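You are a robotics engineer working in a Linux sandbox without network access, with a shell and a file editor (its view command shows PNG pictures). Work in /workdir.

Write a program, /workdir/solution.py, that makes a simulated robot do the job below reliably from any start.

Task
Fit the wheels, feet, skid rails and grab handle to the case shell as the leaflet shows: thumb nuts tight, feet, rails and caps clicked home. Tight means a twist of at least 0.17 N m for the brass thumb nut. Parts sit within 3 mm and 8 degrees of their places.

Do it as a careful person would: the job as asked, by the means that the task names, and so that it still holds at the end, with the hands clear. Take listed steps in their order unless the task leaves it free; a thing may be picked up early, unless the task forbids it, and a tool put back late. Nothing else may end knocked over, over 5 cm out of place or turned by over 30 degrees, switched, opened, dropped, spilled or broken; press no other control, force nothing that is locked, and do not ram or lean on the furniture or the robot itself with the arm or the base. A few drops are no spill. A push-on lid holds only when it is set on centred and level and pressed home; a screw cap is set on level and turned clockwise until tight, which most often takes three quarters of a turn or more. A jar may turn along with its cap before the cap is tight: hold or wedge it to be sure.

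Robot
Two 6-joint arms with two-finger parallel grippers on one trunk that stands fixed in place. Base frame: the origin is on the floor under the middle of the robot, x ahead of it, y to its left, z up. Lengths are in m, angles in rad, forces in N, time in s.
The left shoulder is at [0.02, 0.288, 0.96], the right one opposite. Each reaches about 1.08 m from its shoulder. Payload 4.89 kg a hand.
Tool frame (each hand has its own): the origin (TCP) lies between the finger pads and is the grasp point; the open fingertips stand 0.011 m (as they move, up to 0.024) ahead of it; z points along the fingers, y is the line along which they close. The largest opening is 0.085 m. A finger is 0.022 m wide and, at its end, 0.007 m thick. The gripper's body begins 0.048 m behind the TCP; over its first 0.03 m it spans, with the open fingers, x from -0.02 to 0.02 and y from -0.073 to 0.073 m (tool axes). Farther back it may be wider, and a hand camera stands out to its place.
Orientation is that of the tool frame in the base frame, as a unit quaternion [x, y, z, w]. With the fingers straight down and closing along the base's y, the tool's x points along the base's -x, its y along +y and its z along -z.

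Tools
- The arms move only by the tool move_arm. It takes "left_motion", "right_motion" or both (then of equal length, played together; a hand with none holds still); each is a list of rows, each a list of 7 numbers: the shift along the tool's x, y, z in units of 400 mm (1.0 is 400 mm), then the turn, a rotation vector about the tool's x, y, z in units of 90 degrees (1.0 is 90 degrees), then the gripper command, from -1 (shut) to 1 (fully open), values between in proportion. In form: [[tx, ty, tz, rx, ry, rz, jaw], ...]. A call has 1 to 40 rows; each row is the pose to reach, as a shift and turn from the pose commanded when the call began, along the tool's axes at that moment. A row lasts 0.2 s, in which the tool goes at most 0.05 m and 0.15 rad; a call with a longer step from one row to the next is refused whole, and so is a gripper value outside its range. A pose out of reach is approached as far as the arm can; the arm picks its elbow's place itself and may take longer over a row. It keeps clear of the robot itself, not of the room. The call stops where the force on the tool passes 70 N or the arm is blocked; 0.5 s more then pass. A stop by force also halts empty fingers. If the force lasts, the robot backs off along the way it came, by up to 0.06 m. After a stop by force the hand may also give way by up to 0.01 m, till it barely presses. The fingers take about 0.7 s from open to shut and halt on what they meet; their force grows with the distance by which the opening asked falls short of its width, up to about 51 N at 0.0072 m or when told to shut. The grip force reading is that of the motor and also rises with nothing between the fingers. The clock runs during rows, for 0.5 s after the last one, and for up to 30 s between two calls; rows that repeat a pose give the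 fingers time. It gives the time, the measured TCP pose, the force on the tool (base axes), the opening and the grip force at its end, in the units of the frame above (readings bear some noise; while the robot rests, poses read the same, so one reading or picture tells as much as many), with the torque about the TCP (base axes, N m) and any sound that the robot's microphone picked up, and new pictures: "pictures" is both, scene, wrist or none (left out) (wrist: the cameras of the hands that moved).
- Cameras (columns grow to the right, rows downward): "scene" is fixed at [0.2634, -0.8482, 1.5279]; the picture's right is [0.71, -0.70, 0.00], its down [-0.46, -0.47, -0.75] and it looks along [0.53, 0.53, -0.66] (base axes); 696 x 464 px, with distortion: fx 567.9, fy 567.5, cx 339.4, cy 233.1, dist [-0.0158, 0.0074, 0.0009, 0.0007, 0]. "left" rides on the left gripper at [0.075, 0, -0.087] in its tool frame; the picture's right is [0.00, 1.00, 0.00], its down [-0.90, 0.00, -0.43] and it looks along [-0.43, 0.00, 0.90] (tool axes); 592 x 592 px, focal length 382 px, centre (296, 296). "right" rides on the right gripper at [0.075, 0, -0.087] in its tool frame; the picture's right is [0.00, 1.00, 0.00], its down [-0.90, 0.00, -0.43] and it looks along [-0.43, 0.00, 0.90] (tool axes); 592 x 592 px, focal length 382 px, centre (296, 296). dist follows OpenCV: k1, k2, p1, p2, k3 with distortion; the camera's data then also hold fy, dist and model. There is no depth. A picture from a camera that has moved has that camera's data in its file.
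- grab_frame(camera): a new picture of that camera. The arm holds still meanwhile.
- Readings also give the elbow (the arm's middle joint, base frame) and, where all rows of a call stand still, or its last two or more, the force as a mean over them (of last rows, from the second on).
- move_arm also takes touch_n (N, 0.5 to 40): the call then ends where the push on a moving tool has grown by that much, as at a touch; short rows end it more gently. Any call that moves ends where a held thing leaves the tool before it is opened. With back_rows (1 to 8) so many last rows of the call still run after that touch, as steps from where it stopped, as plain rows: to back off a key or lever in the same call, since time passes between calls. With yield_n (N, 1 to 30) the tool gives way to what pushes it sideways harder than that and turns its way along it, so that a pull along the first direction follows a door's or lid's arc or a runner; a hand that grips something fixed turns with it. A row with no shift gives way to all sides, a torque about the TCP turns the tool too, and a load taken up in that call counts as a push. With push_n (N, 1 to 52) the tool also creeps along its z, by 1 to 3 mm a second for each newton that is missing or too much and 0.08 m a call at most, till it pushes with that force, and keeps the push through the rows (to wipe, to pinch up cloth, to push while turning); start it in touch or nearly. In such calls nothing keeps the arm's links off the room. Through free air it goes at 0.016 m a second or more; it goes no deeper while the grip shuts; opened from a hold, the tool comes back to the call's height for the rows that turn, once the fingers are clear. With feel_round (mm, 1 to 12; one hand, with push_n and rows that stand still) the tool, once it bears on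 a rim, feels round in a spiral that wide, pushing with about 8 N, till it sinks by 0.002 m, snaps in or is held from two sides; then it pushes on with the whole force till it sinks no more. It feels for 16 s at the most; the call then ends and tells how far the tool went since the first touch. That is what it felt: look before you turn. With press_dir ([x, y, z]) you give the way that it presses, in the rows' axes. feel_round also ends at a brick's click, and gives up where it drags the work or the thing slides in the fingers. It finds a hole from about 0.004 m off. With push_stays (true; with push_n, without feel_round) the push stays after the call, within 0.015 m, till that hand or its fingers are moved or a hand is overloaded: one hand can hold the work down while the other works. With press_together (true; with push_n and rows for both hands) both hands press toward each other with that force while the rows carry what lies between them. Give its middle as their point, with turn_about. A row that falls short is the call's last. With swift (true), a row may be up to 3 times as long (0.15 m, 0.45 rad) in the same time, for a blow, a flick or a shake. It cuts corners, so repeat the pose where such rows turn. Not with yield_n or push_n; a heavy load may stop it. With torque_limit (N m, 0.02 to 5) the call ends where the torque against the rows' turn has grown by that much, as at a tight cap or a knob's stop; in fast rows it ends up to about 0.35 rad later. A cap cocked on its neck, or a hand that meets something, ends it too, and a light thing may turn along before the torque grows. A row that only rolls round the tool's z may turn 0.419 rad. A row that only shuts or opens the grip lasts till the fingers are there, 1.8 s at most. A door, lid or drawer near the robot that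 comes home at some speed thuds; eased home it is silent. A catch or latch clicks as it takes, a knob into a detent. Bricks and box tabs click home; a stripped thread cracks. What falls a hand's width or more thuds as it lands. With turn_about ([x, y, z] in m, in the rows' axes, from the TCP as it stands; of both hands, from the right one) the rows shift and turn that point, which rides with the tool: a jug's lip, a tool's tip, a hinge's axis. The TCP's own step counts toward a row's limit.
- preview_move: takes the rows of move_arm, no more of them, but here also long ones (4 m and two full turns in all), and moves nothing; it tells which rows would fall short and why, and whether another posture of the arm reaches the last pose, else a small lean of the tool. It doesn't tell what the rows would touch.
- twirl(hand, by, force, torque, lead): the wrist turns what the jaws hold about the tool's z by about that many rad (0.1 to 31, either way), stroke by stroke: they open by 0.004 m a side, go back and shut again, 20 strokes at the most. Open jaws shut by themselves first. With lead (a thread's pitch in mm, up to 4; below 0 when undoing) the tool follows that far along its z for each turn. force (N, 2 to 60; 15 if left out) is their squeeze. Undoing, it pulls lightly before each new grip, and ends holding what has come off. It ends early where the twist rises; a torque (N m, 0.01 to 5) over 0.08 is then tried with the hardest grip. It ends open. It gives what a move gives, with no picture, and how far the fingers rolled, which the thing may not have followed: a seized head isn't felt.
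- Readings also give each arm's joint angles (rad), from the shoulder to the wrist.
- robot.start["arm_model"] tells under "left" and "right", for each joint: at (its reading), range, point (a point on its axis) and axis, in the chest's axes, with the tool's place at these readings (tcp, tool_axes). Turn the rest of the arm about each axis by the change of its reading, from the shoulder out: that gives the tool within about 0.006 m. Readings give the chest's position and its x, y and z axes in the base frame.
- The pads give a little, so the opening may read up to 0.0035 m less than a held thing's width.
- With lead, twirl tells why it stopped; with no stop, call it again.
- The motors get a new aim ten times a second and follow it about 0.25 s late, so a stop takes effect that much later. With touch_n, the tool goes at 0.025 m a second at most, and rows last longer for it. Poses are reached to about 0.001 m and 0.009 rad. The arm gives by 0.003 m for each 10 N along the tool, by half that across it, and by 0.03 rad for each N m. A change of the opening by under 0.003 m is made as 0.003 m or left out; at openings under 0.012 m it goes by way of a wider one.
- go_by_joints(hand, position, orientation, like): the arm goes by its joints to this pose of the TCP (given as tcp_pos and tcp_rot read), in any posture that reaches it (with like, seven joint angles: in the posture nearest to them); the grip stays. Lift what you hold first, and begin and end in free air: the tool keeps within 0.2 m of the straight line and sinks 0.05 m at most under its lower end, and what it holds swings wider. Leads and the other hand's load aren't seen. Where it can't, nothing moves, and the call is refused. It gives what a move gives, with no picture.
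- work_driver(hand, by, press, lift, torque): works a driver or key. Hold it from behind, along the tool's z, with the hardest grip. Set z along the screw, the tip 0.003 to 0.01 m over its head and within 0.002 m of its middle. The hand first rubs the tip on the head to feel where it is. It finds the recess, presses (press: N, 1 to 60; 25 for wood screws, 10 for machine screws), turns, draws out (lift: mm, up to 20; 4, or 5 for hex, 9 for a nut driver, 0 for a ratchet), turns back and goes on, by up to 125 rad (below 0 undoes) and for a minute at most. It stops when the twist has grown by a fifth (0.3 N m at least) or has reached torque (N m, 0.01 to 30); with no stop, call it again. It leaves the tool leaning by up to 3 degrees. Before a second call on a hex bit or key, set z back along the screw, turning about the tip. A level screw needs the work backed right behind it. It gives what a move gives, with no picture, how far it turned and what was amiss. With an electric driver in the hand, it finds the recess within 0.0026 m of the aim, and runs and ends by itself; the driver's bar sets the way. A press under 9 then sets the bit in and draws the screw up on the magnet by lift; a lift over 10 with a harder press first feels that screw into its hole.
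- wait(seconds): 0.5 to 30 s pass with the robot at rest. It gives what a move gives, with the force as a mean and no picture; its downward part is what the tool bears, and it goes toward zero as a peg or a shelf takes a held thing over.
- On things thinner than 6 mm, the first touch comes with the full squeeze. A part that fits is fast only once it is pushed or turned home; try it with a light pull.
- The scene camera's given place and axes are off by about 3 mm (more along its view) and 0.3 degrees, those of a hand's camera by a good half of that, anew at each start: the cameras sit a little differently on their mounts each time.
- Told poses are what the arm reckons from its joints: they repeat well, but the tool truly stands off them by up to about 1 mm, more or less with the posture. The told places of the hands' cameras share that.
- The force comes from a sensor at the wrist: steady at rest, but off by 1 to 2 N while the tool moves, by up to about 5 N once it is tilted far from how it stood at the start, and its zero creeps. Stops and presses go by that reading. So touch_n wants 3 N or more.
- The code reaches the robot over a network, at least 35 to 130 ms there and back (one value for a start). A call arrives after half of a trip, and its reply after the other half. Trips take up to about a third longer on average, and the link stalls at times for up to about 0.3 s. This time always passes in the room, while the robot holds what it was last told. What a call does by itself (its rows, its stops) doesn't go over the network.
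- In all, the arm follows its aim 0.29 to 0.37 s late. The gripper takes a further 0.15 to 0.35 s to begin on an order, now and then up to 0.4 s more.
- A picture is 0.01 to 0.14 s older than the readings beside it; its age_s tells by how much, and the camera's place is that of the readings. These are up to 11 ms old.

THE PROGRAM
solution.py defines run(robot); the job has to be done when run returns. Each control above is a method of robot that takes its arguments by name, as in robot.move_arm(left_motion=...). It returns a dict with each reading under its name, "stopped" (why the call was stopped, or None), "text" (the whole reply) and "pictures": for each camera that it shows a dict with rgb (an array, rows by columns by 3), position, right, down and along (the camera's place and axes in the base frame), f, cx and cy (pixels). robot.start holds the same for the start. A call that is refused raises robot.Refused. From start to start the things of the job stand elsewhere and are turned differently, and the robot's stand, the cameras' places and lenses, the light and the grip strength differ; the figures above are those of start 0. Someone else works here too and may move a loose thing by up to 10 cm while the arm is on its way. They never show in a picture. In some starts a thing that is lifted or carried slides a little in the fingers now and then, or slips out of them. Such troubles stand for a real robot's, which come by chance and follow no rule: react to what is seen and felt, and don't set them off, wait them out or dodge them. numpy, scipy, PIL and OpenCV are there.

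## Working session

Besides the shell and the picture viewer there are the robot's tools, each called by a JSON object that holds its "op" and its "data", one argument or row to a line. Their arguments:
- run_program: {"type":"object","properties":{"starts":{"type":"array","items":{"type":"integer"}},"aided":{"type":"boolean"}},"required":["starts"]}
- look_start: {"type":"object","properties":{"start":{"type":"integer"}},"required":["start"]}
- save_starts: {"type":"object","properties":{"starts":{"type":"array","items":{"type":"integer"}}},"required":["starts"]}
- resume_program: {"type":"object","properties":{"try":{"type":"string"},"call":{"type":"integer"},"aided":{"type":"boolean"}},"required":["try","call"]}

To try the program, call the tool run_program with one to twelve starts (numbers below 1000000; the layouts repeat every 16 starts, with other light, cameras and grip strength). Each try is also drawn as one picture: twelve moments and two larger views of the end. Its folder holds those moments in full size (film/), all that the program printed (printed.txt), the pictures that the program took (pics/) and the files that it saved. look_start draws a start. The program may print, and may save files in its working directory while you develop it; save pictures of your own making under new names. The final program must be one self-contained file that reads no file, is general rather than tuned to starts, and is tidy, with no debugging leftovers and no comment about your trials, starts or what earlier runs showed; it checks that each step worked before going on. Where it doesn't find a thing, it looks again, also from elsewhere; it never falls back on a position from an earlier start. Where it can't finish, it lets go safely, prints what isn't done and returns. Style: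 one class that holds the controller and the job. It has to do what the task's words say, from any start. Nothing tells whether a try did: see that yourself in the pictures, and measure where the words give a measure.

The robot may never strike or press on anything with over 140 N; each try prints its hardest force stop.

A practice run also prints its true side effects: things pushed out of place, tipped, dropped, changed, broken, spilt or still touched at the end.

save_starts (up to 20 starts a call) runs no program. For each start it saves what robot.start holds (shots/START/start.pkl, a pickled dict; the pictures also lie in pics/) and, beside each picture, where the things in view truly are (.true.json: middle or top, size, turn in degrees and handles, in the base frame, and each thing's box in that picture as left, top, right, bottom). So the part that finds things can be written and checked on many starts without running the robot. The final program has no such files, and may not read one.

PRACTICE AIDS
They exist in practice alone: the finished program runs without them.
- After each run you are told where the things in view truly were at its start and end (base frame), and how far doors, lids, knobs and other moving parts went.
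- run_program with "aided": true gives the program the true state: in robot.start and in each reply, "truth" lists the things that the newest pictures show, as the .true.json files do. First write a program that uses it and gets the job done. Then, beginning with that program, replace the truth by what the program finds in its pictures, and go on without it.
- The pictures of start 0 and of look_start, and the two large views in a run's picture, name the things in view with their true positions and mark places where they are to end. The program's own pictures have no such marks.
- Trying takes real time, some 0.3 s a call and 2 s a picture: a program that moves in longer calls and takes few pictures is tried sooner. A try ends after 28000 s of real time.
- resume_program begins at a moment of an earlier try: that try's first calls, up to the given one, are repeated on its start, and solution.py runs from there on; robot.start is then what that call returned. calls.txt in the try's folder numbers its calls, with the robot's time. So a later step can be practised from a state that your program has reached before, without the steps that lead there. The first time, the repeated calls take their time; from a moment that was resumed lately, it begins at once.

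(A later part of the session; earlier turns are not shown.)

```bash
cd /workdir && cat src/e_plan.py src/f_job.py
```

```text
# ---------------------------------------------------------------- planning grasps

TAKE_GAP, RELEASE_GAP, LEAST_DROP = 6 * MM, 3 * MM, 6 * MM
THREAD_PITCH, TIGHT, FIRM_PUSH = 1 * MM, 0.26, 56
SEARCH = [(0, 0), *ring(0.9, 0, sides=6)[[0, 3, 1, 4, 2, 5], :2], *ring(1.7, 0, sides=8)[:, :2]]
MARGINS = ((1, np.inf), (2, 0.3), (4, 0.1))
WRIST_BALL = np.vstack([ring(60 * math.cos(a), -60 * math.sin(a), sides=8) for a in (0, 0.6, 1.2)]) * MM
SIGHTS = unit(np.array([(0.7, 0, -1), (0, 0.6, -1), (0, -0.6, -1)]))
CLEAR_SIGHT = unit(np.array([-0.17, 0, 1]))


def upright_tool(position, yaw=0.0, lean=0.0):
    """Fingers down; a lean swings them away from the camera."""
    return frame(position, turn(EZ * yaw) @ DOWN @ turn(-EY * lean))


def hand_points(opening, shut_to=None):
    """Points of the fingers and of the rest of the hand; the fingertips as far ahead as at the narrower opening."""
    fingers, others = gripper_points(round(min(opening, FULL_OPENING) / MM))
    return fingers + EZ * (fingertip(shut_to or opening) - fingertip(opening)), others


def releasing_points(width):
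    fingers, others = hand_points(width + 2 * RELEASE_GAP)
    return np.vstack([fingers, hand_points(width)[0]]), others


def effort(hand, poses, headroom=40 * MM, dip=1, skew=0.07):
    """How awkward each tool pose is for the arm: infinite where it is out of reach, its fingers close too far off
    the level or its camera's side dips too far."""
    cost = np.full(poses.shape[:-2], np.inf)
    level = (np.abs(poses[..., 2, 1]) < skew) & (poses[..., 2, 2] < -0.45) & (poses[..., 2, 0] > -dip)
    poses = poses[level]
    joints = arm_posture(hand, poses)[0]
    strain = (2 * np.arccos(np.minimum(-poses[:, 2, 2], 1)) ** 2 + 0.5 * np.maximum(-poses[:, 2, 0], 0)
              + 3 * np.abs(poses[:, 2, 1]) + np.maximum(0.6 - joints[:, 2], 0) + 0.01 * joints[:, 5] ** 2)
    cost[level] = np.where(reachable(hand, poses) & reachable(hand, shifted(poses, EZ * headroom)), strain, np.inf)
    return cost


def placed_points(hand, poses, points):
    """Points that ride with the tool, and points on the wrist, for each tool pose."""
    wrist = arm_posture(hand, poses)[1][:, :, None] + WRIST_BALL
    return np.concatenate([points @ poses[:, :3, :3].transpose(0, 2, 1) + poses[:, None, :3, 3],
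                           np.nan_to_num(wrist.reshape(len(poses), -1, 3))], axis=1)


def crowding(hand, poses, points, maps):
    """How near the hand comes to things at each tool pose: infinite where it would touch them."""
    fingers, others = points
    where = placed_points(hand, poses, np.vstack([fingers, others]))
    where[:, :len(fingers), 2] -= 1 * MM
    where[:, len(fingers):, 2] -= 4 * MM
    index, cost = cells(where), np.zeros(len(poses))
    for heights, (_, price) in zip(maps, MARGINS):
        cost += np.where((heights[index] > where[..., 2]).any(1), price, 0)
    return cost


def best_hold(hand, pinch, ends, bound=np.inf):
    """The cheapest way to hold a thing that suits every end of a move. An end gives the poses that the thing may have
    there, the hand's points, the maps and the limits. Gives the cost and each end's pose of thing and tool."""
    tools = [end.poses[None] @ pinch.holds[:, None] for end in ends]
    efforts = [effort(hand, poses, **end.limits) for end, poses in zip(ends, tools)]
    least = pinch.costs + sum(costs.min(1) for costs in efforts)
    best = None
    for hold in np.argsort(least):
        if least[hold] >= bound:
            break
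        total, picks = pinch.costs[hold], []
        for end, options, costs in zip(ends, tools, efforts):
            usable = np.flatnonzero(total + costs[hold] < bound)
            if not len(usable):
                total = np.inf
                break
            costs = costs[hold, usable] + crowding(hand, options[hold, usable], end.points, end.maps)
            total += costs.min()
            picks.append((end.poses[usable[costs.argmin()]], options[hold, usable[costs.argmin()]]))
        if total < bound:
            bound, best = total, picks
    return (bound, best) if best else (np.inf, None)


def level_axes(tool):
    """Level axes with y along the line on which the fingers close."""
    across = unit(tool[:3, 1] * (1, 1, 0))
    return np.c_[np.cross(across, EZ), across, EZ]


def stretch(hand, points):
    """How far points lie from an arm's base, seen from above."""
    return np.linalg.norm(points[..., :2] - (ARM_BASE * MIRROR[hand])[:2], axis=-1)


def nearest_hand(point):
    return min(HANDS, key=lambda hand: stretch(hand, point))


def level_poses(places, yaws):
    poses = np.tile(np.eye(4), (*np.shape(yaws), 1, 1))
    poses[..., 0, 0] = poses[..., 1, 1] = np.cos(yaws)
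    poses[..., 1, 0], poses[..., 0, 1] = np.sin(yaws), -np.sin(yaws)
    poses[..., :2, 3], poses[..., 2, 3] = places, TABLE
    return poses


def heading(pose):
    return math.atan2(pose[1, 0], pose[0, 0])


def shell_gaps(poses, points):
    """For each pose of the shell, how far the nearest of some points lies outside its outline."""
    local = np.abs((points[:, :2] - poses[..., None, :2, 3]) @ poses[..., :2, :2])
    return np.linalg.norm(np.maximum(local - np.array([150, 82]) * MM, 0), axis=-1).min(-1) - 20 * MM


def seat_effort(hand, shells, sort, seat):
    """For each pose of the shell, how awkward it is for a hand to seat a part."""
    across = math.pi / 2 * (sort is not HANDLE)
    leans = [0] if sort in (NUT, CAP) else [-30, -15, 0, 15, 30]
    tools = np.array([upright_tool(seat[:3, 3] + EZ * 40 * MM, across + yaw, lean * DEGREE)
                      for yaw in (0, math.pi) for lean in leans])
    return effort(hand, shells[:, None] @ tools, 60 * MM).min(1)


def wrist_turn(hand, start, end):
    """How far the wrist rolls about the tool's z between two poses."""
    first, last = arm_posture(hand, np.array([start, end]))[0][:, 5]
    return (last - first) * MIRROR[hand][1]


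def nut_stroke(hand, stud, shell_heading):
    """The longest clockwise stroke on a stud that begins and ends with the fingers aside from the wheel: the tool's
    first pose and the angle."""
    aside = upright_tool((*stud, TABLE + 90.5 * MM + fingertip(NUT.grips[0].width)), shell_heading + math.pi / 2)
    roll = arm_posture(hand, aside)[0][5] * MIRROR[hand][1]
    first = roll % math.pi - math.pi
    begin, end = max(first - 0.55, JOINT_LOW[5] + 0.02), min(first + math.pi + 0.55, JOINT_HIGH[5] - 0.02)
    return aside @ spin(begin - roll), end - begin


# ---------------------------------------------------------------- the controller and the job

ON_TABLE = np.array([1, 1, 0, 0, 0, 0.5])
PARKED = {'left': upright_tool((0.45, 0.55, 1.05)), 'right': upright_tool((0.45, -0.55, 1.05))}
LOOKOUTS = {'right': [(0.69, -0.08, -45, 0), (0.76, -0.08, 40, 10), (0.69, -0.33, 45, 0), (0.8, -0.33, -35, 12),
                      (0.69, -0.6, -45, 0), (0.78, -0.6, 35, 10)],
            'left': [(0.69, 0.16, -45, 0), (0.78, 0.1, 40, 12), (0.69, 0.42, 45, 0), (0.79, 0.38, -35, 12)]}


class CaseFitter:
    class Setback(Exception):
        """A step didn't go as planned."""

    def __init__(self, robot):
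        self.robot, self.patience = robot, 6
        self.tool, self.opening, self.jaw = {}, {}, dict.fromkeys(HANDS, 1.0)
        self.mount_error = dict.fromkeys(HANDS, np.eye(4))
        self.gain, self.calibrated = {}, False
        self.surveys = self.clicks = self.detours = self.wall = 0
        self.shell = self.held = self.table = self.leaflet = self.berth = None
        self.loose, self.racks, self.fitted = [], [], []
        self.note(robot.start)

    # ------------------------------------------------------------ moving

    def note(self, reply):
        self.reply = reply
        self.clicks += any(text.startswith('heard') and ('snap' in text or 'click' in text)
                           for text in reply['text'].splitlines())
        for hand in HANDS:
            self.tool[hand] = frame(reply[hand + '_tcp_pos'], Rotation.from_quat(reply[hand + '_tcp_rot']).as_matrix())
            self.opening[hand] = reply[hand + '_opening']
        return reply

    def follow(self, hand, poses, pictures='none', **options):
        """Moves the tool through poses. Gives the reason if it is stopped on the way."""
        poses = list(poses)
        while poses:
            back, previous, rows = inverse(self.tool[hand]), self.tool[hand], []
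            while poses and len(rows) < 40 and np.linalg.norm(turn_vector((back @ previous)[:3, :3])) < 1.5:
                previous, *further = line(previous, poses[0])
                if not further:
                    poses.pop(0)
                step = back @ previous
                rows.append([*step[:3, 3] / 0.4, *turn_vector(step[:3, :3]) / (math.pi / 2), self.jaw[hand]])
            self.note(self.robot.move_arm(**{hand + '_motion': np.array(rows).tolist()},
                                          pictures='none' if poses else pictures, **options))
            if self.reply['stopped']:
                return self.reply['stopped']
        return None

    def move(self, hand, poses, **options):
        """Moves through free air."""
        reason = self.follow(hand, poses, **options)
        if reason:
            raise self.Setback(f'the {hand} hand was stopped: {reason}')

    def set_opening(self, hand, opening):
        """Sets the opening that the next rows ask for."""
        self.jaw[hand] = min(2 * opening / FULL_OPENING - 1, 1.0)

    def open_to(self, hand, opening):
        self.set_opening(hand, opening)
        self.follow(hand, [self.tool[hand]])

    def rise(self, hand, height):
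        self.move(hand, [within_reach(hand, pose)
                         for pose in line(self.tool[hand], shifted(self.tool[hand], EZ * height), 12 * MM)])

    def route(self, hand, goal):
        """A way up, across and down to a tool pose, as low as the things on the table allow."""
        heights = np.maximum(grown(self.heights(), 8), TABLE + 60 * MM) + 14 * MM
        heights[:, :self.wall] = 2
        points = np.vstack([*hand_points(self.opening[hand]), *hand_points((self.jaw[hand] + 1) / 2 * FULL_OPENING)])[::3]
        if self.held:
            points = np.vstack([points, apply(self.held.hold, self.held.sort.body.points[::5])])
        for height in max(self.tool[hand][2, 3], goal[2, 3]) + np.arange(15) * 0.02:
            up, down = ([within_reach(hand, pose) for pose in line(end, shifted(end, EZ * (height - end[2, 3])), 0.03)]
                        for end in (self.tool[hand], goal))
            first, last = arm_posture(hand, np.array([up[-1], down[-1]]))[0]
            count = 3 * math.ceil(max(np.linalg.norm(up[-1][:3, 3] - down[-1][:3, 3]) / 0.04,
                                      np.abs(last - first).max() / 0.11, 0.5))
            across = [tool_pose(hand, joints) for joints in np.linspace(first, last, count + 1)]
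            where = placed_points(hand, np.array(across), points)
            if (where[..., 2] > heights[cells(where)]).all():
                return up + [up[-1]] + across[3::3] + down[::-1] + [goal]
        raise self.Setback(f'no free way for the {hand} hand')

    def way_to(self, hand, goal):
        """Sends the other hand aside and gives this hand's route."""
        other = HANDS[hand == 'left']
        if np.linalg.norm(self.tool[other][:3, 3] - PARKED[other][:3, 3]) > 0.02:
            self.move(other, self.route(other, PARKED[other]))
        return self.route(hand, goal)

    def look(self, hand, poses=()):
        """Moves through the poses, comes to rest and gives the hand camera's view."""
        poses = list(poses) or [self.tool[hand]]
        self.move(hand, poses + poses[-1:] * 2, pictures='wrist')
        picture = self.reply['pictures'][hand]
        view = Record(hand=hand, pose=camera_pose(picture) @ self.mount_error[hand], f=picture['f'],
                      centre=np.array([picture['cx'], picture['cy']]) - 0.5, rgb=picture['rgb'],
                      image=GAMMA[picture['rgb']], tool=self.tool[hand],
                      gripper=gripper_body(max(round(self.opening[hand] / MM), 0)))
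        if self.gain:
            self.label(view)
        return view

    def look_at(self, hand, point, near, distance, sight=-EZ):
        """Looks at a point as nearly along a line of sight as the arm can, in a posture like that of a tool pose."""
        options, slants = [], []
        for yaw, lean in lattice((-180, -45), (165, 45), 15) * DEGREE:
            axes = upright_tool((0, 0, 0), yaw, lean)[:3, :3]
            options.append(frame(point - axes @ (distance * CLEAR_SIGHT + CAMERA), axes))
            slants.append(math.acos(min(sight @ axes @ CLEAR_SIGHT, 1)))
        options = np.array(options)
        change = np.abs(arm_posture(hand, options)[0] - arm_posture(hand, near)[0]).sum(1)
        costs = np.where(reachable(hand, options), 2 * np.array(slants) + 0.3 * change, np.inf)
        costs += crowding(hand, options, hand_points(FULL_OPENING), self.room(self.heights() + 10 * MM))
        if not np.isfinite(costs.min()):
            raise self.Setback('no place to look from')
        return self.look(hand, self.way_to(hand, options[costs.argmin()]))

    # ------------------------------------------------------------ what is where

    def things(self):
        """Every known thing that isn't held, the fitted ones at their seats."""
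        assembly = [self.shell, *self.fitted] if self.shell else []
        for part in assembly[1:]:
            part.pose = self.shell.pose @ part.seat
        return [thing for thing in [*assembly, *self.racks, *self.loose] if thing is not self.held]

    def heights(self, without=()):
        """The map of how high things stand."""
        if self.shell is None:
            return np.full(MAP_SHAPE, TABLE + 0.15, np.float32)
        heights = TABLE + self.leaflet
        for thing in self.things():
            if not any(thing is other for other in without):
                stamp(heights, thing.sort.body, thing.pose)
        return heights

    def room(self, heights):
        """The map of heights with the wall beside the table, widened by each margin."""
        heights = np.where(np.arange(MAP_SHAPE[1]) < self.wall + 10, np.float32(2), heights)
        return [grown(heights, reach) for reach, _ in MARGINS]

    def screens(self, thing):
        """The bodies that may hide a thing."""
        screens = [(other.sort.body, other.pose, 0.4 * MM) for other in self.things() if other is not thing]
        if self.held and self.held is not thing:
            screens.append((self.held.sort.body, self.tool[self.held.hand] @ self.held.hold, MM))
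        return screens

    def label(self, view):
        view.labels = colour_labels(view.rgb, self.gain[view.hand])
        view.labels[grown(silhouette(view, view.gripper, view.tool), 4) > 0] = UNSEEN

    def balance(self, views):
        """Takes each camera's colour cast from the table."""
        for hand in HANDS:
            colours = np.vstack([from_above(view, view.rgb[:340], TABLE)[150:330:3, 150:720:3].reshape(-1, 3)
                                 for view in views if view.hand == hand]).astype(float)
            plain = colours[(colours.min(1) > 60) & (colours.min(1) > 0.6 * colours.max(1))]
            self.gain[hand] = (TABLE_COLOUR / np.median(plain, axis=0)).astype(np.float32)
        for view in views:
            self.label(view)

    def map_room(self, views):
        """Finds the table's top, the heights of the leaflet on it, and how far the arm may swing past its right end."""
        every = range(BLUE, WOOD + 1)
        self.table = largest_patch(grown((colour_share(views, (BLUE, TEAL), every, TABLE) > 0.6).astype(np.uint8), -2))
        paper = largest_patch((colour_share(views, (WHITE, GREY), every, TABLE) > 0.6) & (grown(self.table, -6) > 0))
        self.wall = max(int(self.table.any(0).argmax() - 0.12 / CELL), 1)
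        behind = np.maximum.accumulate(paper, axis=0)
        self.leaflet = grown(np.minimum(np.cumsum(behind, axis=0) * 2.5 * CELL, 0.3).astype(np.float32), 2)

    def measure(self, views, thing, *searches, enough=1, **options):
        """Fits a thing in the views that show most of it, with one search after the other, each a doubt and a spread
        in pixels. Gives its pose and how well it matches."""
        body, screens = thing.sort.body, self.screens(thing)
        shown = [len(visible_edges(view, body, thing.pose, screens)) for view in views]
        views = [views[k] for k in np.argsort(shown)[::-1][:3] if shown[k] >= max(8, 0.3 * max(shown))]
        best, best_match = thing.pose, 0
        for doubt, spread in searches if views else ():
            pose, edges = fit_pose(views, body, thing.pose, doubt, screens, spread=spread, **options)
            match = (edges + colour_match(views, thing.sort, pose, screens)) / 2
            if match > best_match + 0.025:
                best, best_match = pose, match
                self.last_fit = (views, body, pose, screens, edges, 2 * match - edges)  # DEV
            if match > enough:
                break
        return best, best_match

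    def guesses(self, views, sort, resting, area, rise=0):
        """Things of one sort that the views may show resting in one way, each fitted and rated."""
        for guess in likely_poses(views, sort, resting, area):
            middle = apply(guess, sort.body.middle)
            same_both_ways = sort is not SHELL and abs(resting[2, 2]) > 0.999
            for angle in range(0, 180, 45) if sort is WHEEL else (0,) if same_both_ways else (0, 180):
                thing = Record(sort=sort, pose=turned(guess, EZ * angle * DEGREE, middle))
                spread = 3 + (70 + 30 * rise) * sort.body.radius
                thing.pose, thing.match = self.measure(views, thing, ((10, 10, rise, 0, 0, 5), spread),
                                                       ((10, 10, rise, 0, 0, 10), spread + 10), enough=0.75)
                yield thing

    def find(self, views, sorts, area):
        """The missing things of some sorts that the views show within an area, resting as they came."""
        candidates = []
        for sort in sorted(sorts, key=lambda sort: -sort.body.radius):
            for thing in list(self.guesses(views, sort, sort.comes, area)):
                candidates.append(thing)
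                if thing.match > 0.7:
                    area = area & ~grown(footprint(sort.body, thing.pose), 2)
        found, taken = [], np.zeros(MAP_SHAPE, np.uint8)
        for thing in sorted(candidates, key=lambda candidate: -candidate.match):
            own = footprint(thing.sort.body, thing.pose)
            wanted = self.missing(thing.sort) > sum(other.sort is thing.sort for other in found)
            if thing.match > 0.55 and wanted and taken[own > 0].mean() < 0.25:
                found.append(thing)
                taken |= own
        self.candidates = candidates  # DEV
        return found

    def missing(self, sort):
        return sort.count - sum(part.sort is sort for part in self.loose + self.fitted)

    def still_there(self, views, thing):
        pose, thing.match = self.measure(views, thing, (3 * ON_TABLE, 6))
        if thing.match > 0.58:
            thing.pose = pose
        return thing.match > 0.58

    def find_shell(self, views):
        """Finds the shell; later on, wherever it may have been moved to with what is fitted to it."""
        if self.shell is None:
            shells = self.find(views, [SHELL], self.table)
            if not shells:
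                raise self.Setback('the shell is not to be seen')
            self.shell, = shells
            return
        shell, last, fits = self.shell, self.shell.pose, []
        for start in [last, *likely_poses(views, SHELL, SHELL.comes, self.table)]:
            shell.pose = start @ HALF_TURN[int(start[:3, 0] @ last[:3, 0] < 0)]
            for search in (10 * ON_TABLE, 16), (2 * ON_TABLE, 5):
                shell.pose, match = self.measure(views, shell, search)
            fits.append((shell.pose, match))
        self.dev('shell fits', [(round(m, 2), ((p - last)[:2, 3] * 1000).round(1)) for p, m in fits])  # DEV
        shell.pose, shell.match = max(fits, key=lambda fit: fit[1])
        if shell.match < 0.6:
            shell.pose = last
            raise self.Setback('the shell is not to be seen')

    def strays(self, views, sort):
        """The middles of patches in a part's colour that no known thing explains, the largest first."""
        unexplained = []
        for view in views:
            labels = view.labels.copy()
            for thing in self.things():
                if set(sort.colours) & {*thing.sort.colours, *thing.sort.trim} and thing is not self.shell:
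                    labels[grown(silhouette(view, thing.sort.body, thing.pose), 2) > 0] = UNSEEN
            unexplained.append(Record(**{**vars(view), 'labels': labels}))
        ground = np.minimum(self.heights([*self.loose, *self.fitted]), TABLE + SHELL_TOP * MM)
        patches = []
        for height in TABLE + np.array([8, 22, 48, 66, 88]) * MM:
            share = colour_share(unexplained, sort.colours, (BLUE, WOOD, TEAL), height)
            zone = self.table & (self.leaflet == 0) & (height > ground) & (height < ground + 55 * MM)
            _, _, sizes, middles = cv2.connectedComponentsWithStats(grown((share > 0.55) & zone, -1))
            patches += [(size[-1], np.r_[middle[::-1] * CELL + MAP_CORNER, height])
                        for size, middle in zip(sizes[1:], middles[1:])]
        points = []
        for _, point in sorted(patches, key=lambda patch: -patch[0]):
            if all(np.linalg.norm((point - other)[:2]) > max(sort.body.radius, 25 * MM) for other in points):
                points.append(point)
        return points

    def identify(self, sort, point):
        """Looks at a place from several sides. Gives the part of this sort that lies there in any way, or None."""
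        hand = nearest_hand(point)
        self.set_opening(hand, FULL_OPENING)
        views = [self.look_at(hand, point, self.tool[hand], 0.17 + 0.8 * sort.body.radius, sight) for sight in SIGHTS]
        area = np.zeros(MAP_SHAPE, np.uint8)
        area[cells(point)] = 1
        area = grown(area, round((25 * MM + sort.body.radius / 2) / CELL))
        ground = self.heights()
        levels = np.unique(np.round(np.percentile(ground[area > 0] - TABLE, (15, 50, 85), method='lower'), 2))
        guesses = [thing for resting in sort.rests for level in levels
                   for thing in self.guesses(views, sort, shifted(resting, EZ * level), area, 4)]
        guesses = sorted(guesses, key=lambda thing: -thing.match)[:8]
        for thing in guesses:
            thing.pose, thing.match = self.measure(views, thing, ((2, 2, 2, 0, 0, 1), 4), ((5, 5, 8, 10, 10, 5), 10),
                                                   ((8, 8, 10, 20, 20, 10), 25))
            points = apply(thing.pose, np.vstack([sort.body.points, sort.body.vertices]))
            afloat = abs((points[:, 2] - ground[cells(points)]).min()) / MM
            thing.rating = (thing.match - 0.03 * np.clip(afloat - 1.2, 0, 4)
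                            + 0.02 * same_way_up(sort, sort.comes, thing.pose))
        best, *rivals = sorted(guesses, key=lambda thing: -thing.rating) or [None]
        for rival in rivals:
            if rival.rating > best.rating - 0.1 and not same_way_up(sort, rival.pose, best.pose):
                holds, gains = (thing.rating + 0.25 * telling_edges(views, sort.body, thing.pose, other.pose, self.screens(thing))
                                for thing, other in ((best, rival), (rival, best)))
                self.dev('  duel', best.pose[2, :3].round(1), (holds - best.rating) * 4, rival.pose[2, :3].round(1), (gains - rival.rating) * 4)  # DEV
                best = rival if gains > holds else best
        self.dev('identify', sort.name, point, levels, *[f'{t.match:.2f}/{t.rating:.2f}{t.pose[2, :3].round(1)}' for t in sorted(guesses, key=lambda t: -t.rating)[:5]])  # DEV
        if best: self.last_fit = (views, sort.body, best.pose, self.screens(best), best.match, best.rating); self.dev_fit('identified', best, best.pose, 0)  # DEV
        return best if best and best.match > 0.6 else None

    def search(self, views):
        """Finds missing parts wherever and however they lie."""
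        for sort in sorted(STEPS, key=lambda sort: -sort.body.radius):
            for point in self.strays(views, sort)[:self.missing(sort) + 2] if self.missing(sort) else ():
                part = self.identify(sort, point) if self.missing(sort) else None
                if part and all(np.linalg.norm(apply(part.pose, sort.body.middle) - apply(other.pose, sort.body.middle))
                                > 12 * MM for other in self.things() if other.sort is sort):
                    self.loose.append(part)

    def calibrate(self, views):
        """Finds how each camera sits on its mount, so that all views agree on where the things are."""
        things = [self.shell, *self.loose]
        told = [view.pose for view in views]
        doubt = np.r_[np.tile(np.repeat([2 * MM, 0.2 * DEGREE], 3), 2),
                      np.tile(np.repeat([0.25 * MM, 0.04 * DEGREE], 3), len(views)), np.ones(3 * len(things))]
        errors, first_thing = np.zeros(len(doubt)), 12 + 6 * len(views)
        for spread in (5, 4, 3, 2, 1.5, 1.5):
            normal, pull = np.diag(doubt ** -2.0), -errors / doubt ** 2
            for v, view in enumerate(views):
                camera = twist_map(view.pose[:3, :3], view.pose[:3, 3])
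                for t, thing in enumerate(things):
                    index = visible_edges(view, thing.sort.body, thing.pose, self.screens(thing))
                    rows, offsets, _ = edge_equations(view, thing.sort.body, thing.pose, index, spread)
                    own = twist_map(np.eye(3), thing.pose[:3, 3])[:, [0, 1, 5]]
                    rows = rows @ np.c_[-camera, -camera, own] * (1 if thing is self.shell else 0.5)
                    where = np.r_[6 * HANDS.index(view.hand) + np.arange(6), 12 + 6 * v + np.arange(6),
                                  first_thing + 3 * t + np.arange(3)]
                    normal[np.ix_(where, where)] += rows.T @ rows
                    pull[where] += rows.T @ offsets * (1 if thing is self.shell else 0.5)
            normal[first_thing + 2::3, first_thing + 2::3] += np.eye(len(things)) * 400
            step = np.linalg.solve(normal, pull)
            errors[:first_thing] += step[:first_thing]
            for thing, (x, y, yaw) in zip(things, step[first_thing:].reshape(-1, 3)):
                thing.pose = shifted(turned(thing.pose, EZ * yaw, thing.pose[:3, 3]), (x, y, 0))
            mounts = [frame(error[:3], turn(error[3:])) for error in errors[:first_thing].reshape(-1, 6)]
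            self.mount_error = dict(zip(HANDS, mounts))
            for view, pose, own_error in zip(views, told, mounts[2:]):
                view.pose = pose @ self.mount_error[view.hand] @ own_error
        self.calibrated = True
        self.dev('mount', errors[:12] * 1000, 'per view', errors[12:first_thing].reshape(-1, 6).std(0) * 1000)  # DEV

    def survey(self):
        """Looks over the whole table, from slightly other places each time, and takes stock."""
        views, aside = [], 30 * MM * math.sin(2.4 * self.surveys)
        for hand, lookouts in LOOKOUTS.items():
            self.set_opening(hand, FULL_OPENING)
            for x, y, yaw, lean in lookouts:
                tool = upright_tool((x, y + aside, 1.05), yaw * DEGREE + 10 * aside, lean * DEGREE)
                views.append(self.look(hand, self.way_to(hand, tool)))
        self.surveys += 1
        if not self.gain:
            self.balance(views)
        self.map_room(views)
        self.racks = find_racks(views, self.table & (self.leaflet == 0))
        self.find_shell(views)
        if not self.calibrated:
            self.loose = self.find(views, STEPS, self.table & (self.leaflet == 0))
            self.calibrate(views)
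        self.loose = [part for part in self.loose if self.still_there(views, part)]
        self.dev('missing', [(sort.name, self.missing(sort)) for sort in STEPS if self.missing(sort)])  # DEV
        self.search(views)
        self.dev_things()  # DEV
```

```bash
cd /workdir && cat src/g_job.py
```

```text
    # ------------------------------------------------------------ taking and setting down

    def plan(self, part, start, targets, seating=False, grips=None):
        """The cheapest hand and hold for moving a part from a pose to one of some others; its cost is infinite if
        there is none."""
        sort, best, spins = part.sort, Record(cost=np.inf), np.array(part.sort.spins)
        at_target = self.room(self.heights([part, *self.fitted] if part is self.shell else [part]))
        own = self.heights() if part is self.shell else np.zeros(MAP_SHAPE, np.float32)
        stamp(own, sort.body, start)
        at_start = [np.maximum(heights, own) for heights in at_target]
        drop = EZ * (sort.drop * MM if seating else 0 if part is self.shell else LEAST_DROP)
        targets = np.vstack([shifted(target, drop) @ spins for target in targets])
        for pinch in grips or sort.grips[:1 if seating else None]:
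            ends = [Record(poses=start @ spins, points=hand_points(pinch.width + 2 * TAKE_GAP, pinch.width),
                           maps=at_start, limits={'skew': 0.5}),
                    Record(poses=targets, points=releasing_points(pinch.width),
                           maps=at_target, limits={'dip': 0.4} if seating else {})]
            for hand in HANDS:
                cost, picks = best_hold(hand, pinch, ends, best.cost)
                if picks:
                    best = Record(cost=cost, part=part, hand=hand, width=pinch.width, start=picks[0][0],
                                  take=picks[0][1], target=shifted(picks[1][0], -drop))
        return best

    def plan_seating(self, part, start):
        return self.plan(part, start, [self.shell.pose @ seat for seat in self.free_seats(part.sort)], True)

    def free_seats(self, sort):
        return [seat for seat in sort.seats if not any(
            part.sort is sort and np.linalg.norm((part.seat - seat)[:3, 3]) < 10 * MM for part in self.fitted)]

    def places(self, part, resting, hands, keep_out=0):
        """Spot by spot, the best first, the poses in which a part could rest free on the table in one way."""
        free = self.table & (self.heights([part]) < TABLE + MM) & (keep_out == 0)
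        space = cv2.distanceTransform(free, cv2.DIST_L2, 5) * CELL
        spots = np.argwhere(space[::8, ::8] > 30 * MM) * 8 * CELL + MAP_CORNER
        costs = (10 * sum(np.maximum(stretch(hand, spots) - 0.78, 0) for hand in hands)
                 + 15 * np.maximum(80 * MM + part.sort.body.radius / 2 - space[cells(spots)], 0)
                 + np.linalg.norm(spots - part.pose[:2, 3], axis=1))
        for _ in range(min(8, len(spots))):
            spot = spots[costs.argmin()]
            costs[np.linalg.norm(spots - spot, axis=1) < 60 * MM] += 100
            poses = [shifted(spin(yaw * DEGREE) @ resting, (*spot, 0))
                     for yaw in (range(0, 360, 45) if turns_matter(part.sort, resting) else [0])]
            poses = [pose for pose in poses if space[cells(apply(pose, part.sort.body.vertices))].min() > 14 * MM]
            if poses:
                yield poses

    def take(self, plan):
        """Looks at a part from close by, grips it and measures how it sits in the fingers."""
        part, hand, width, body = plan.part, plan.hand, plan.width, plan.part.sort.body
        part.pose = plan.start
        self.set_opening(hand, width + 2 * TAKE_GAP)
        view = self.look_at(hand, apply(part.pose, body.middle), plan.take, 0.17 + 0.8 * body.radius)
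        pose, match = self.measure([view], part, (3 * ON_TABLE, 8), (10 * ON_TABLE, 25))
        self.dev_fit('seen', part, pose, match)  # DEV
        if match < 0.55:
            raise self.Setback(f'the {part.sort.name} is not where it was')
        grasp = pose @ inverse(part.pose) @ plan.take
        part.pose = pose
        self.move(hand, self.way_to(hand, shifted(grasp, EZ * 30 * MM)))
        if self.follow(hand, line(self.tool[hand], grasp, 4 * MM), touch_n=6):
            raise self.Setback(f'the fingers met something beside the {part.sort.name}')
        self.set_opening(hand, 0)
        view = self.look(hand)
        pose, match = self.measure([view], part, ((0.7, 2, 0.4, 0.5, 0.5, 2), 8), ((4, 4, 1, 1, 1, 4), 25),
                                   axes=level_axes(grasp))
        self.dev_fit('gripped', part, pose, match)  # DEV
        if abs(self.opening[hand] - width) > 4 * MM:
            raise self.Setback(f'the fingers missed the {part.sort.name}')
        if part is self.shell or match < 0.5:
            pose = part.pose
        part.pose, part.hand, part.width, part.hold = pose, hand, width, inverse(view.tool) @ pose
        self.held, self.loose = part, [other for other in self.loose if other is not part]

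    def check_hold(self, view):
        """Measures anew how the held part sits in the fingers."""
        part = self.held
        part.pose = view.tool @ part.hold
        pose, match = self.measure([view], part, ((0.4, 0.4, 0.3, 0.4, 0.6, 0.4), 4), ((1, 0.5, 4, 0.5, 2, 0.5), 12),
                                   ((3, 0.5, 6, 0.5, 5, 0.5), 30), axes=level_axes(view.tool),
                                   centre=apply(view.tool, EZ * 15 * MM))
        self.dev_fit('in hand', part, pose, match)  # DEV
        part.hold = inverse(view.tool) @ pose

    def check_shell(self, view, focus=(0, 0, 0)):
        """Measures the shell anew, most exactly at a point given in its frame."""
        shell = self.shell
        pose, match = self.measure([view], shell, (2 * ON_TABLE, 6), (10 * ON_TABLE, 30))
        self.dev_fit('shell', shell, pose, match)  # DEV
        if match < 0.68:
            raise self.Setback('the shell is not where it was')
        pose = fit_pose([view], SHELL.body, pose, (1, 1, 1, 0.1, 0.1, 0.3), self.screens(shell), spread=2.5)[0]
        level = spin(heading(pose))
        shell.pose = shifted(level, (*(apply(pose, focus) - apply(level, focus))[:2], TABLE))
        self.dev('   6dof', (apply(shell.pose, focus) - apply(self.last_fit[2], focus)) * 1000, (pose[2, 3] - TABLE) * 1000) if match else 0  # DEV

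    def over(self, seat, height, offset=(0, 0)):
        """The tool pose that holds the part some mm over its seat."""
        return shifted(self.shell.pose @ seat, np.array([*offset, height]) * MM) @ inverse(self.held.hold)

    def line_up(self, seat, way):
        """Measures the held part and the shell at the end of a way."""
        view = self.look(self.held.hand, way)
        self.check_hold(view)
        self.check_shell(view, seat[:3, 3] + EZ * self.held.sort.entry * MM)

    def feel_down(self, goal, force=6):
        hand = self.held.hand
        return self.follow(hand, line(self.tool[hand], goal, 3 * MM), touch_n=force)

    def insert(self, seat):
        """Lets the held part down onto its seat, trying round about where it stays on top of a peg."""
        hand, sort = self.held.hand, self.held.sort
        self.line_up(seat, self.way_to(hand, within_reach(hand, self.over(seat, sort.entry + 40))))
        for offset in SEARCH:
            self.feel_down(self.over(seat, sort.entry + 9, offset))
            self.line_up(seat, ())
            for height in (4.5, 2):
                self.feel_down(self.over(seat, sort.entry + height, offset))
            self.dev('off', self.misfit(seat) * 1000)  # DEV
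            self.feel_down(self.over(seat, sort.drop or -2, offset))
            self.dev('down', sort.name, self.reply['stopped'], self.misfit(seat) * 1000)  # DEV
            if self.misfit(seat)[2] < sort.slack * MM:
                return
        raise self.Setback(f'the {sort.name} does not go on')

    def misfit(self, seat):
        """Where the held part is, seen from its seat."""
        return (self.tool[self.held.hand] @ self.held.hold)[:3, 3] - (self.shell.pose @ seat)[:3, 3]

    def let_go(self, part):
        """Opens the fingers a little and lifts them clear."""
        self.held = None
        self.open_to(part.hand, part.width + 2 * RELEASE_GAP)
        self.rise(part.hand, 60 * MM)

    def set_down(self, pose):
        """Sets the held part down on the table, or lets it go just above it if the fingers would touch first."""
        part = self.held
        above = within_reach(part.hand, shifted(pose, EZ * 30 * MM) @ inverse(part.hold))
        self.check_hold(self.look(part.hand, self.way_to(part.hand, above)))
        tool = pose @ inverse(part.hold)
        lift = max(TABLE + MM - apply(tool, np.vstack(hand_points(part.width)))[:, 2].min(), -1.5 * MM)
        self.feel_down(shifted(tool, EZ * (lift + 6 * MM)))
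        self.feel_down(shifted(tool, EZ * lift), 3)
        self.dev('set down', part.sort.name, pose[:3, 3], pose[2, :3], lift * 1000, ((self.tool[part.hand] @ part.hold)[2, 3] - pose[2, 3]) * 1000)  # DEV
        self.let_go(part)
        found = self.identify(part.sort, apply(pose, part.sort.body.middle))
        if not found:
            raise self.Setback(f'the {part.sort.name} is not where it was set down')
        self.loose.append(found)

    def put_away(self):
        """Sets the held part down wherever there is room."""
        part, lift = self.held, EZ * (LEAST_DROP + 3 * MM)
        pinch = Record(holds=inverse(part.hold)[None], costs=np.zeros(1))
        end = Record(points=releasing_points(part.width), maps=self.room(self.heights()), limits={'skew': 0.15})
        for resting in part.sort.stages + part.sort.rests[1:]:
            for poses in self.places(part, resting, [part.hand]):
                end.poses = shifted(np.vstack([pose @ np.array(part.sort.spins) for pose in poses]), lift)
                picks = best_hold(part.hand, pinch, [end])[1]
                if picks:
                    return self.set_down(shifted(picks[0][0], -lift))
        raise self.Setback(f'no room for the {part.sort.name}')

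    def shift(self, plans):
        """Carries out the first of some plans that can be carried out. Tells whether there was one."""
        plan = next((plan for plan in plans if np.isfinite(plan.cost)), None)
        if plan:
            self.dev('shift', plan.part.sort.name, plan.hand, plan.cost, 'from', plan.start[2, :3], 'to', plan.target[2, :3], 'tilt', math.degrees(math.acos(min(-plan.take[2, 2], 1))))  # DEV
            self.take(plan)
            self.set_down(plan.target)
        return plan is not None

    def staging_plans(self, part):
        """Plans that move a part to where a hand can take it to its seat; then ones that right it by a stage."""
        seat = self.shell.pose @ self.free_seats(part.sort)[0]
        hands = {nearest_hand(part.pose[:3, 3]), nearest_hand(seat[:3, 3])}
        for poses in self.places(part, part.sort.stages[0], hands):
            if np.isfinite(self.plan(part, part.pose, poses).cost):
                poses = [pose for pose in poses if np.isfinite(self.plan_seating(part, pose).cost)]
                if poses:
                    yield self.plan(part, part.pose, poses)
        for stage in part.sort.stages:
            if same_way_up(part.sort, stage, part.pose):
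                break
            yield from self.moving_plans(part, stage)

    def moving_plans(self, part, resting=None, keep_out=0):
        """Plans that move a part to a roomy place, by default with the same side up."""
        if resting is None:
            resting = max(part.sort.rests, key=lambda way: same_way_up(part.sort, way, part.pose))
        for poses in self.places(part, resting, [nearest_hand(part.pose[:3, 3])], keep_out):
            yield self.plan(part, part.pose, poses)

    def make_room(self, part):
        """Moves a part that can't be taken as needed to a roomy place, or else moves its nearest neighbour away."""
        middle = apply(part.pose, part.sort.body.middle)
        near = np.zeros(MAP_SHAPE, np.uint8)
        cv2.circle(near, [int(index) for index in cells(middle)[::-1]], round(60 * MM / CELL), 1, -1)
        by_distance = sorted(self.loose, key=lambda other: np.linalg.norm(apply(other.pose, other.sort.body.middle) - middle))
        return any(self.shift(self.moving_plans(other, keep_out=near)) for other in by_distance[:3])

    # ------------------------------------------------------------ bringing the shell within reach

    def berths(self):
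        """The places for the shell from which the arms can do the rest of the job, the best first, each with the
        parts that lie in the way there."""
        start = self.shell.pose
        steps = np.vstack([np.zeros(3), lattice((-22, -26, -18), (4, 22, 18), 2) * (0.01, 0.01, 5 * DEGREE)])
        goals = level_poses(start[:2, 3] + steps[:, :2], heading(start) + steps[:, 2])
        costs = 3 * np.linalg.norm(steps[:, :2], axis=1) + 0.6 * np.abs(steps[:, 2]) + 0.8 * steps.any(1)
        corners = goals[:, None, :3, 3] + rectangle(-163, 163, -95, 95, 0) * MM @ goals[:, :3, :3].transpose(0, 2, 1)
        costs[(self.table[cells(corners)] == 0).any(1) & steps.any(1)] = np.inf
        for sort in (NUT, *STEPS[:3], *STEPS[5:]):
            parts = [part.pose[:3, 3] for part in self.loose if part.sort is sort]
            for seat in self.free_seats(sort):
                live = np.isfinite(costs)
                costs[live] += np.min([seat_effort(hand, goals[live], sort, seat)
                                       + 3 * (sum(stretch(hand, part) > 1 for part in parts) / max(len(parts), 1))
                                       for hand in HANDS], axis=0)
        live = np.isfinite(costs)
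        steps, goals, costs = steps[live], goals[live], costs[live]
        shares = np.linspace(1 / 8, 1, 8)[:, None]
        ways = level_poses(start[:2, 3] + shares[..., None] * steps[:, :2], heading(start) + shares * steps[:, 2])
        margins = (8 * MM + 14 * MM * shares) * steps.any(1)
        obstacles = [np.argwhere((self.leaflet > 0)[::4, ::4] & (self.leaflet < 0.03)[::4, ::4]) * 4 * CELL + MAP_CORNER]
        obstacles += [outline(thing.sort.body, thing.pose) for thing in self.racks + self.loose]
        hits = np.array([(shell_gaps(ways, points) < np.minimum(margins, shell_gaps(start, points) - MM)).any(0)
                         if len(points) else np.zeros(len(goals), bool) for points in obstacles])
        fixed = 1 + len(self.racks)
        costs += np.where(hits[:fixed].any(0), np.inf, 2 * hits[fixed:].sum(0))
        return [Record(pose=goals[k], cost=costs[k], moves=steps[k].any(),
                       blockers=[part for part, hit in zip(self.loose, hits[fixed:, k]) if hit])
                for k in np.argsort(costs)[:40] if np.isfinite(costs[k])]

    def slide_shell(self, plan):
        """Slides the shell by a fitted housing."""
        shell = self.shell
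        self.take(plan)
        way = [pose @ inverse(shell.hold) for pose in line(shell.pose, plan.target, 6 * MM, 0.025)]
        self.follow(plan.hand, way, touch_n=15)
        self.dev('slid', self.reply['stopped'])  # DEV
        shell.pose = self.tool[plan.hand] @ shell.hold
        shell.pose = level_poses(shell.pose[:2, 3], heading(shell.pose))
        self.let_go(shell)
        self.check_shell(self.look_at(plan.hand, apply(shell.pose, SHELL.body.middle), self.tool[plan.hand], 0.33))

    def bring_shell(self):
        """Takes one step toward having the shell within reach: clears a part out of its way or slides it."""
        grips = [pinch for pinch in SHELL.grips
                 if any(np.linalg.norm(pinch.point - part.seat[:3, 3]) < 30 * MM for part in self.fitted)]
        for berth in self.berths():
            self.dev('berth', berth.pose[:2, 3], math.degrees(heading(berth.pose)), berth.cost, [part.sort.name for part in berth.blockers])  # DEV
            if not berth.moves:
                self.berth = self.shell.pose
                return
            plan = self.plan(self.shell, self.shell.pose, [berth.pose], grips=grips)
            if np.isfinite(plan.cost):
                if not berth.blockers:
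                    return self.slide_shell(plan)
                swept = sum(footprint(SHELL.body, pose) for pose in line(self.shell.pose, berth.pose))
                if any(self.shift(self.moving_plans(part, keep_out=grown(swept, 20))) for part in berth.blockers):
                    return
        raise self.Setback('no place for the shell')

    def shell_in_reach(self):
        corners = SHELL.body.vertices
        return self.berth is not None and np.abs(apply(self.berth, corners) - apply(self.shell.pose, corners)).max() < 0.01

    # ------------------------------------------------------------ making parts fast

    def roll(self, hand, angle, step, before=(0,), after=(), **options):
        """Rolls the tool round its z, with some mm along it before and after. Gives the reason if it is stopped."""
        count = max(math.ceil(abs(angle) / step), 1)
        rows = ([(depth, 0) for depth in before] + [(before[-1], angle * (k + 1) / count) for k in range(count)]
                + [(depth, angle) for depth in after])
        rows = [[0, 0, depth * MM / 0.4, 0, 0, turning / (math.pi / 2), self.jaw[hand]] for depth, turning in rows]
        return self.note(self.robot.move_arm(**{hand + '_motion': rows}, **options))['stopped']

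    def screw_on(self, nut, free_turns):
        """Turns the nut between the fingers down till it is tight, briskly for so many turns. The open fingers go
        back high enough to clear the wheel."""
        hand, turns, snug = nut.hand, 0, False
        start, sweep = nut_stroke(hand, self.tool[hand][:2, 3], heading(self.shell.pose))
        self.roll(hand, wrist_turn(hand, self.tool[hand], start), 0.4)
        while not (snug and self.tighten(nut)):
            if turns > 10:
                raise self.Setback('the thumb nut does not get tight')
            self.set_opening(hand, 0)
            step = 0.4 if turns + sweep / (2 * math.pi) < free_turns else 0.12
            snug = self.roll(hand, sweep - wrist_turn(hand, start, self.tool[hand]), step, (0, 0.5), torque_limit=0.14)
            angle = wrist_turn(hand, start, self.tool[hand])
            turns += angle / (2 * math.pi)
            self.dev('stroke', turns, free_turns, snug and snug[:60], self.reply[hand + '_wrist_force'], self.reply[hand + '_ft_torque'], self.opening[hand] * 1000)  # DEV
            if abs(self.opening[hand] - nut.width) > 3 * MM:
                raise self.Setback('the thumb nut is not in the fingers')
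            self.set_opening(hand, nut.width + 2 * RELEASE_GAP)
            self.roll(hand, -angle, 0.4, (0, -7, -7), (-7,))
            self.move(hand, [start])
        nut.fast = True

    def tighten(self, nut):
        """Grips a nut and turns on in small steps. Tells whether the torque came up to that of a tight one."""
        hand = nut.hand
        zero = self.reply[hand + '_ft_torque'][2]
        self.open_to(hand, 0)
        for _ in range(12):
            self.roll(hand, 0.06, 0.06)
            self.dev('   twist', self.reply[hand + '_ft_torque'][2], zero)  # DEV
            if self.reply[hand + '_ft_torque'][2] - zero > TIGHT:
                return True
        return False

    def press_on(self, part, point):
        """Presses straight down on a point of a part with the shut fingertips, ever harder, till it clicks. Gives how
        far the point then stands above its place."""
        top = apply(self.shell.pose @ part.seat, np.array(point) * MM)
        yaws, leans = lattice((-180, 0), (170, 20), 10).T * DEGREE
        tools = np.array([upright_tool(top, yaw, lean) @ frame((10 * MM * (lean > 0), 0, -fingertip(0)))
                          for yaw, lean in zip(yaws, leans)])
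        maps = self.room(self.heights([part]))
        costs = np.array([effort(hand, tools) + crowding(hand, tools, hand_points(0), maps) + 6 * leans
                          + 0.03 * np.abs(arm_posture(hand, tools)[0] - arm_posture(hand, self.tool[hand])[0]).sum(1)
                          + 0.3 * (hand != part.hand) for hand in HANDS])
        if not np.isfinite(costs).any():
            raise self.Setback(f'no room to press the {part.sort.name}')
        side, best = np.unravel_index(np.nanargmin(costs), costs.shape)
        hand, tool = HANDS[side], tools[best]
        self.set_opening(hand, 0)
        self.move(hand, self.way_to(hand, shifted(tool, EZ * 20 * MM)))
        zero = np.array(self.reply[hand + '_wrist_force'])
        self.follow(hand, line(self.tool[hand], shifted(tool, -EZ * 3 * MM), 3 * MM), touch_n=5)
        for _ in range(20):
            force = self.reply[hand + '_wrist_force'] - zero
            self.dev('   press', force, (self.tool[hand] - tool)[:3, 3] * 1000, self.clicks > part.clicks)  # DEV
            if force[2] > (10 if self.clicks > part.clicks else FIRM_PUSH):
                break
            step = np.r_[0.1 * force[:2], -min(2.5, 1 + 0.2 * (FIRM_PUSH - force[2]))] * MM
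            self.move(hand, [shifted(self.tool[hand], step)])
        height = (self.tool[hand] - tool)[2, 3]
        self.rise(hand, 45 * MM)
        return height

    def press_home(self, part):
        for point in 2 * part.sort.clicks:
            height = self.press_on(part, point)
            self.dev('pressed', part.sort.name, self.clicks > part.clicks, height * 1000)  # DEV
            if self.clicks > part.clicks:
                return
        if abs(height) > 1.5 * MM:
            raise self.Setback(f'the {part.sort.name} does not click home')
        print(f'The {part.sort.name} was pressed fully down, but no click was heard.')

    # ------------------------------------------------------------ the job

    def at_seat(self, sort, pose, seat):
        """Whether a part in this pose stands at a seat, made fast or not."""
        have, want = apply(inverse(self.shell.pose) @ pose, sort.body.vertices), apply(seat, sort.body.vertices)
        error = np.maximum(np.abs(have.min(0) - want.min(0)), np.abs(have.max(0) - want.max(0)))
        return error[:2].max() < 4 * MM and error[2] < max(sort.slack, 5) * MM

    def check_seated(self, part, view):
        """Looks whether a part stands at its seat, in doubt from more sides; if not, it no longer counts as fitted."""
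        self.check_shell(view, part.seat[:3, 3])
        views, middle = [view], apply(self.shell.pose @ part.seat, part.sort.body.middle)
        for sight in (None, *SIGHTS[1:]):
            if sight is not None:
                views.append(self.look_at(part.hand, middle, self.tool[part.hand], 0.17 + part.sort.body.radius, sight))
            pose, match = self.measure(views, part, ((1, 1, 1, 1, 1, 1), 5), ((1, 1, 6, 2, 2, 1), 20))
            self.dev_fit('fitted', part, pose, match)  # DEV
            if match > 0.5 and self.at_seat(part.sort, pose, part.seat):
                return
        self.fitted = [other for other in self.fitted if other is not part]
        raise self.Setback(f'the {part.sort.name} is not at its seat')

    def count_in(self, part, seat):
        """From here on the part is one with the shell."""
        part.seat, part.fast, self.held, self.detours = seat, False, None, 0
        self.loose = [other for other in self.loose if other is not part]
        self.fitted.append(part)

    def finish(self, part, view):
        """Checks a part that was let go on its seat, and makes it fast if it isn't yet."""
        hand = part.hand
        self.check_seated(part, view)
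        if part.sort.clicks:
            self.press_home(part)
        elif part.sort is NUT and not part.fast:
            self.set_opening(hand, part.width + 2 * RELEASE_GAP)
            self.move(hand, self.way_to(hand, nut_stroke(hand, part.pose[:2, 3], heading(self.shell.pose))[0]))
            self.screw_on(part, 0)
            self.let_go(part)
        part.fast = True
        self.dev_save(part.sort.name)  # DEV

    def fit(self, plan):
        """Takes a part to its seat and makes it fast."""
        part, seat = plan.part, inverse(self.shell.pose) @ plan.target
        self.dev('plan', part.sort.name, plan.hand, plan.cost, 'lean', math.degrees(math.acos(min(-plan.take[2, 2], 1))))  # DEV
        self.take(plan)
        part.clicks = self.clicks
        self.insert(seat)
        height = self.misfit(seat)[2]
        self.count_in(part, seat)
        if part.sort is NUT:
            self.screw_on(part, height / THREAD_PITCH - 1)
        self.let_go(part)
        self.finish(part, self.look(part.hand))

    def advance(self, sort):
        """Does the next thing that brings a part of this sort to its seat."""
        parts = [part for part in self.loose if part.sort is sort]
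        for part in parts:
            for seat in self.free_seats(sort):
                if self.at_seat(sort, part.pose, seat):
                    part.hand, part.width, part.clicks = nearest_hand(part.pose[:3, 3]), sort.grips[0].width, self.clicks
                    self.count_in(part, seat)
        for part in self.fitted:
            if not part.fast:
                middle = apply(self.shell.pose @ part.seat, sort.body.middle)
                return self.finish(part, self.look_at(part.hand, middle, self.tool[part.hand], 0.22))
        if not parts:
            raise self.Setback(f'no {sort.name} is to be seen')
        if sort is HOUSING or self.shell_in_reach():
            plan = min((self.plan_seating(part, part.pose) for part in parts), key=lambda plan: plan.cost)
            if np.isfinite(plan.cost):
                return self.fit(plan)
        if self.fitted and not self.shell_in_reach():
            return self.bring_shell()
        self.detours += 1
        if self.detours > 8 or not (any(self.shift(self.staging_plans(part)) for part in parts)
                                    or any(map(self.make_room, parts))):
            raise self.Setback(f'no way to bring the {sort.name} to its seat')

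    def free_hands(self):
        """Puts down what is held, or opens the fingers where they hold nothing, and lifts the hands clear."""
        part = self.held
        if part and part is not self.shell and abs(self.opening[part.hand] - part.width) < 5 * MM:
            self.rise(part.hand, 40 * MM)
            self.put_away()
        self.held = None
        for hand in HANDS:
            if self.tool[hand][2, 3] < TABLE + 0.18:
                if self.jaw[hand] == -1:
                    self.open_to(hand, self.opening[hand] + 2 * RELEASE_GAP)
                self.rise(hand, TABLE + 0.18 - self.tool[hand][2, 3])

    def undone(self, sort):
        return sort.count - sum(part.sort is sort and part.fast for part in self.fitted)

    def withdraw(self):
        """Leaves the hands empty and clear of the work, as far as that can be done."""
        for _ in range(3):
            try:
                self.free_hands()
                for hand in HANDS:
                    self.move(hand, self.route(hand, PARKED[hand]))
                return
            except (self.Setback, self.robot.Refused) as setback:
                print(f'Setback: {setback}')

    def work(self):
        """Does the leaflet's steps in their order. After a setback it frees the hands and takes stock anew."""
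        setbacks, surveyed = 0, False
        for sort in STEPS:
            while self.undone(sort) and setbacks < self.patience:
                try:
                    if surveyed:
                        self.advance(sort)
                    else:
                        self.free_hands()
                        self.survey()
                        surveyed = True
                        self.dev_save('survey')  # DEV
                except (self.Setback, self.robot.Refused) as setback:
                    print(f'Setback: {setback}')
                    setbacks, surveyed = setbacks + 1, False
        self.withdraw()
        left = [f'{self.undone(sort)} x {sort.name}' for sort in STEPS if self.undone(sort)]
        print('Not fitted: ' + ', '.join(left) if left else 'All parts are fitted.')
```

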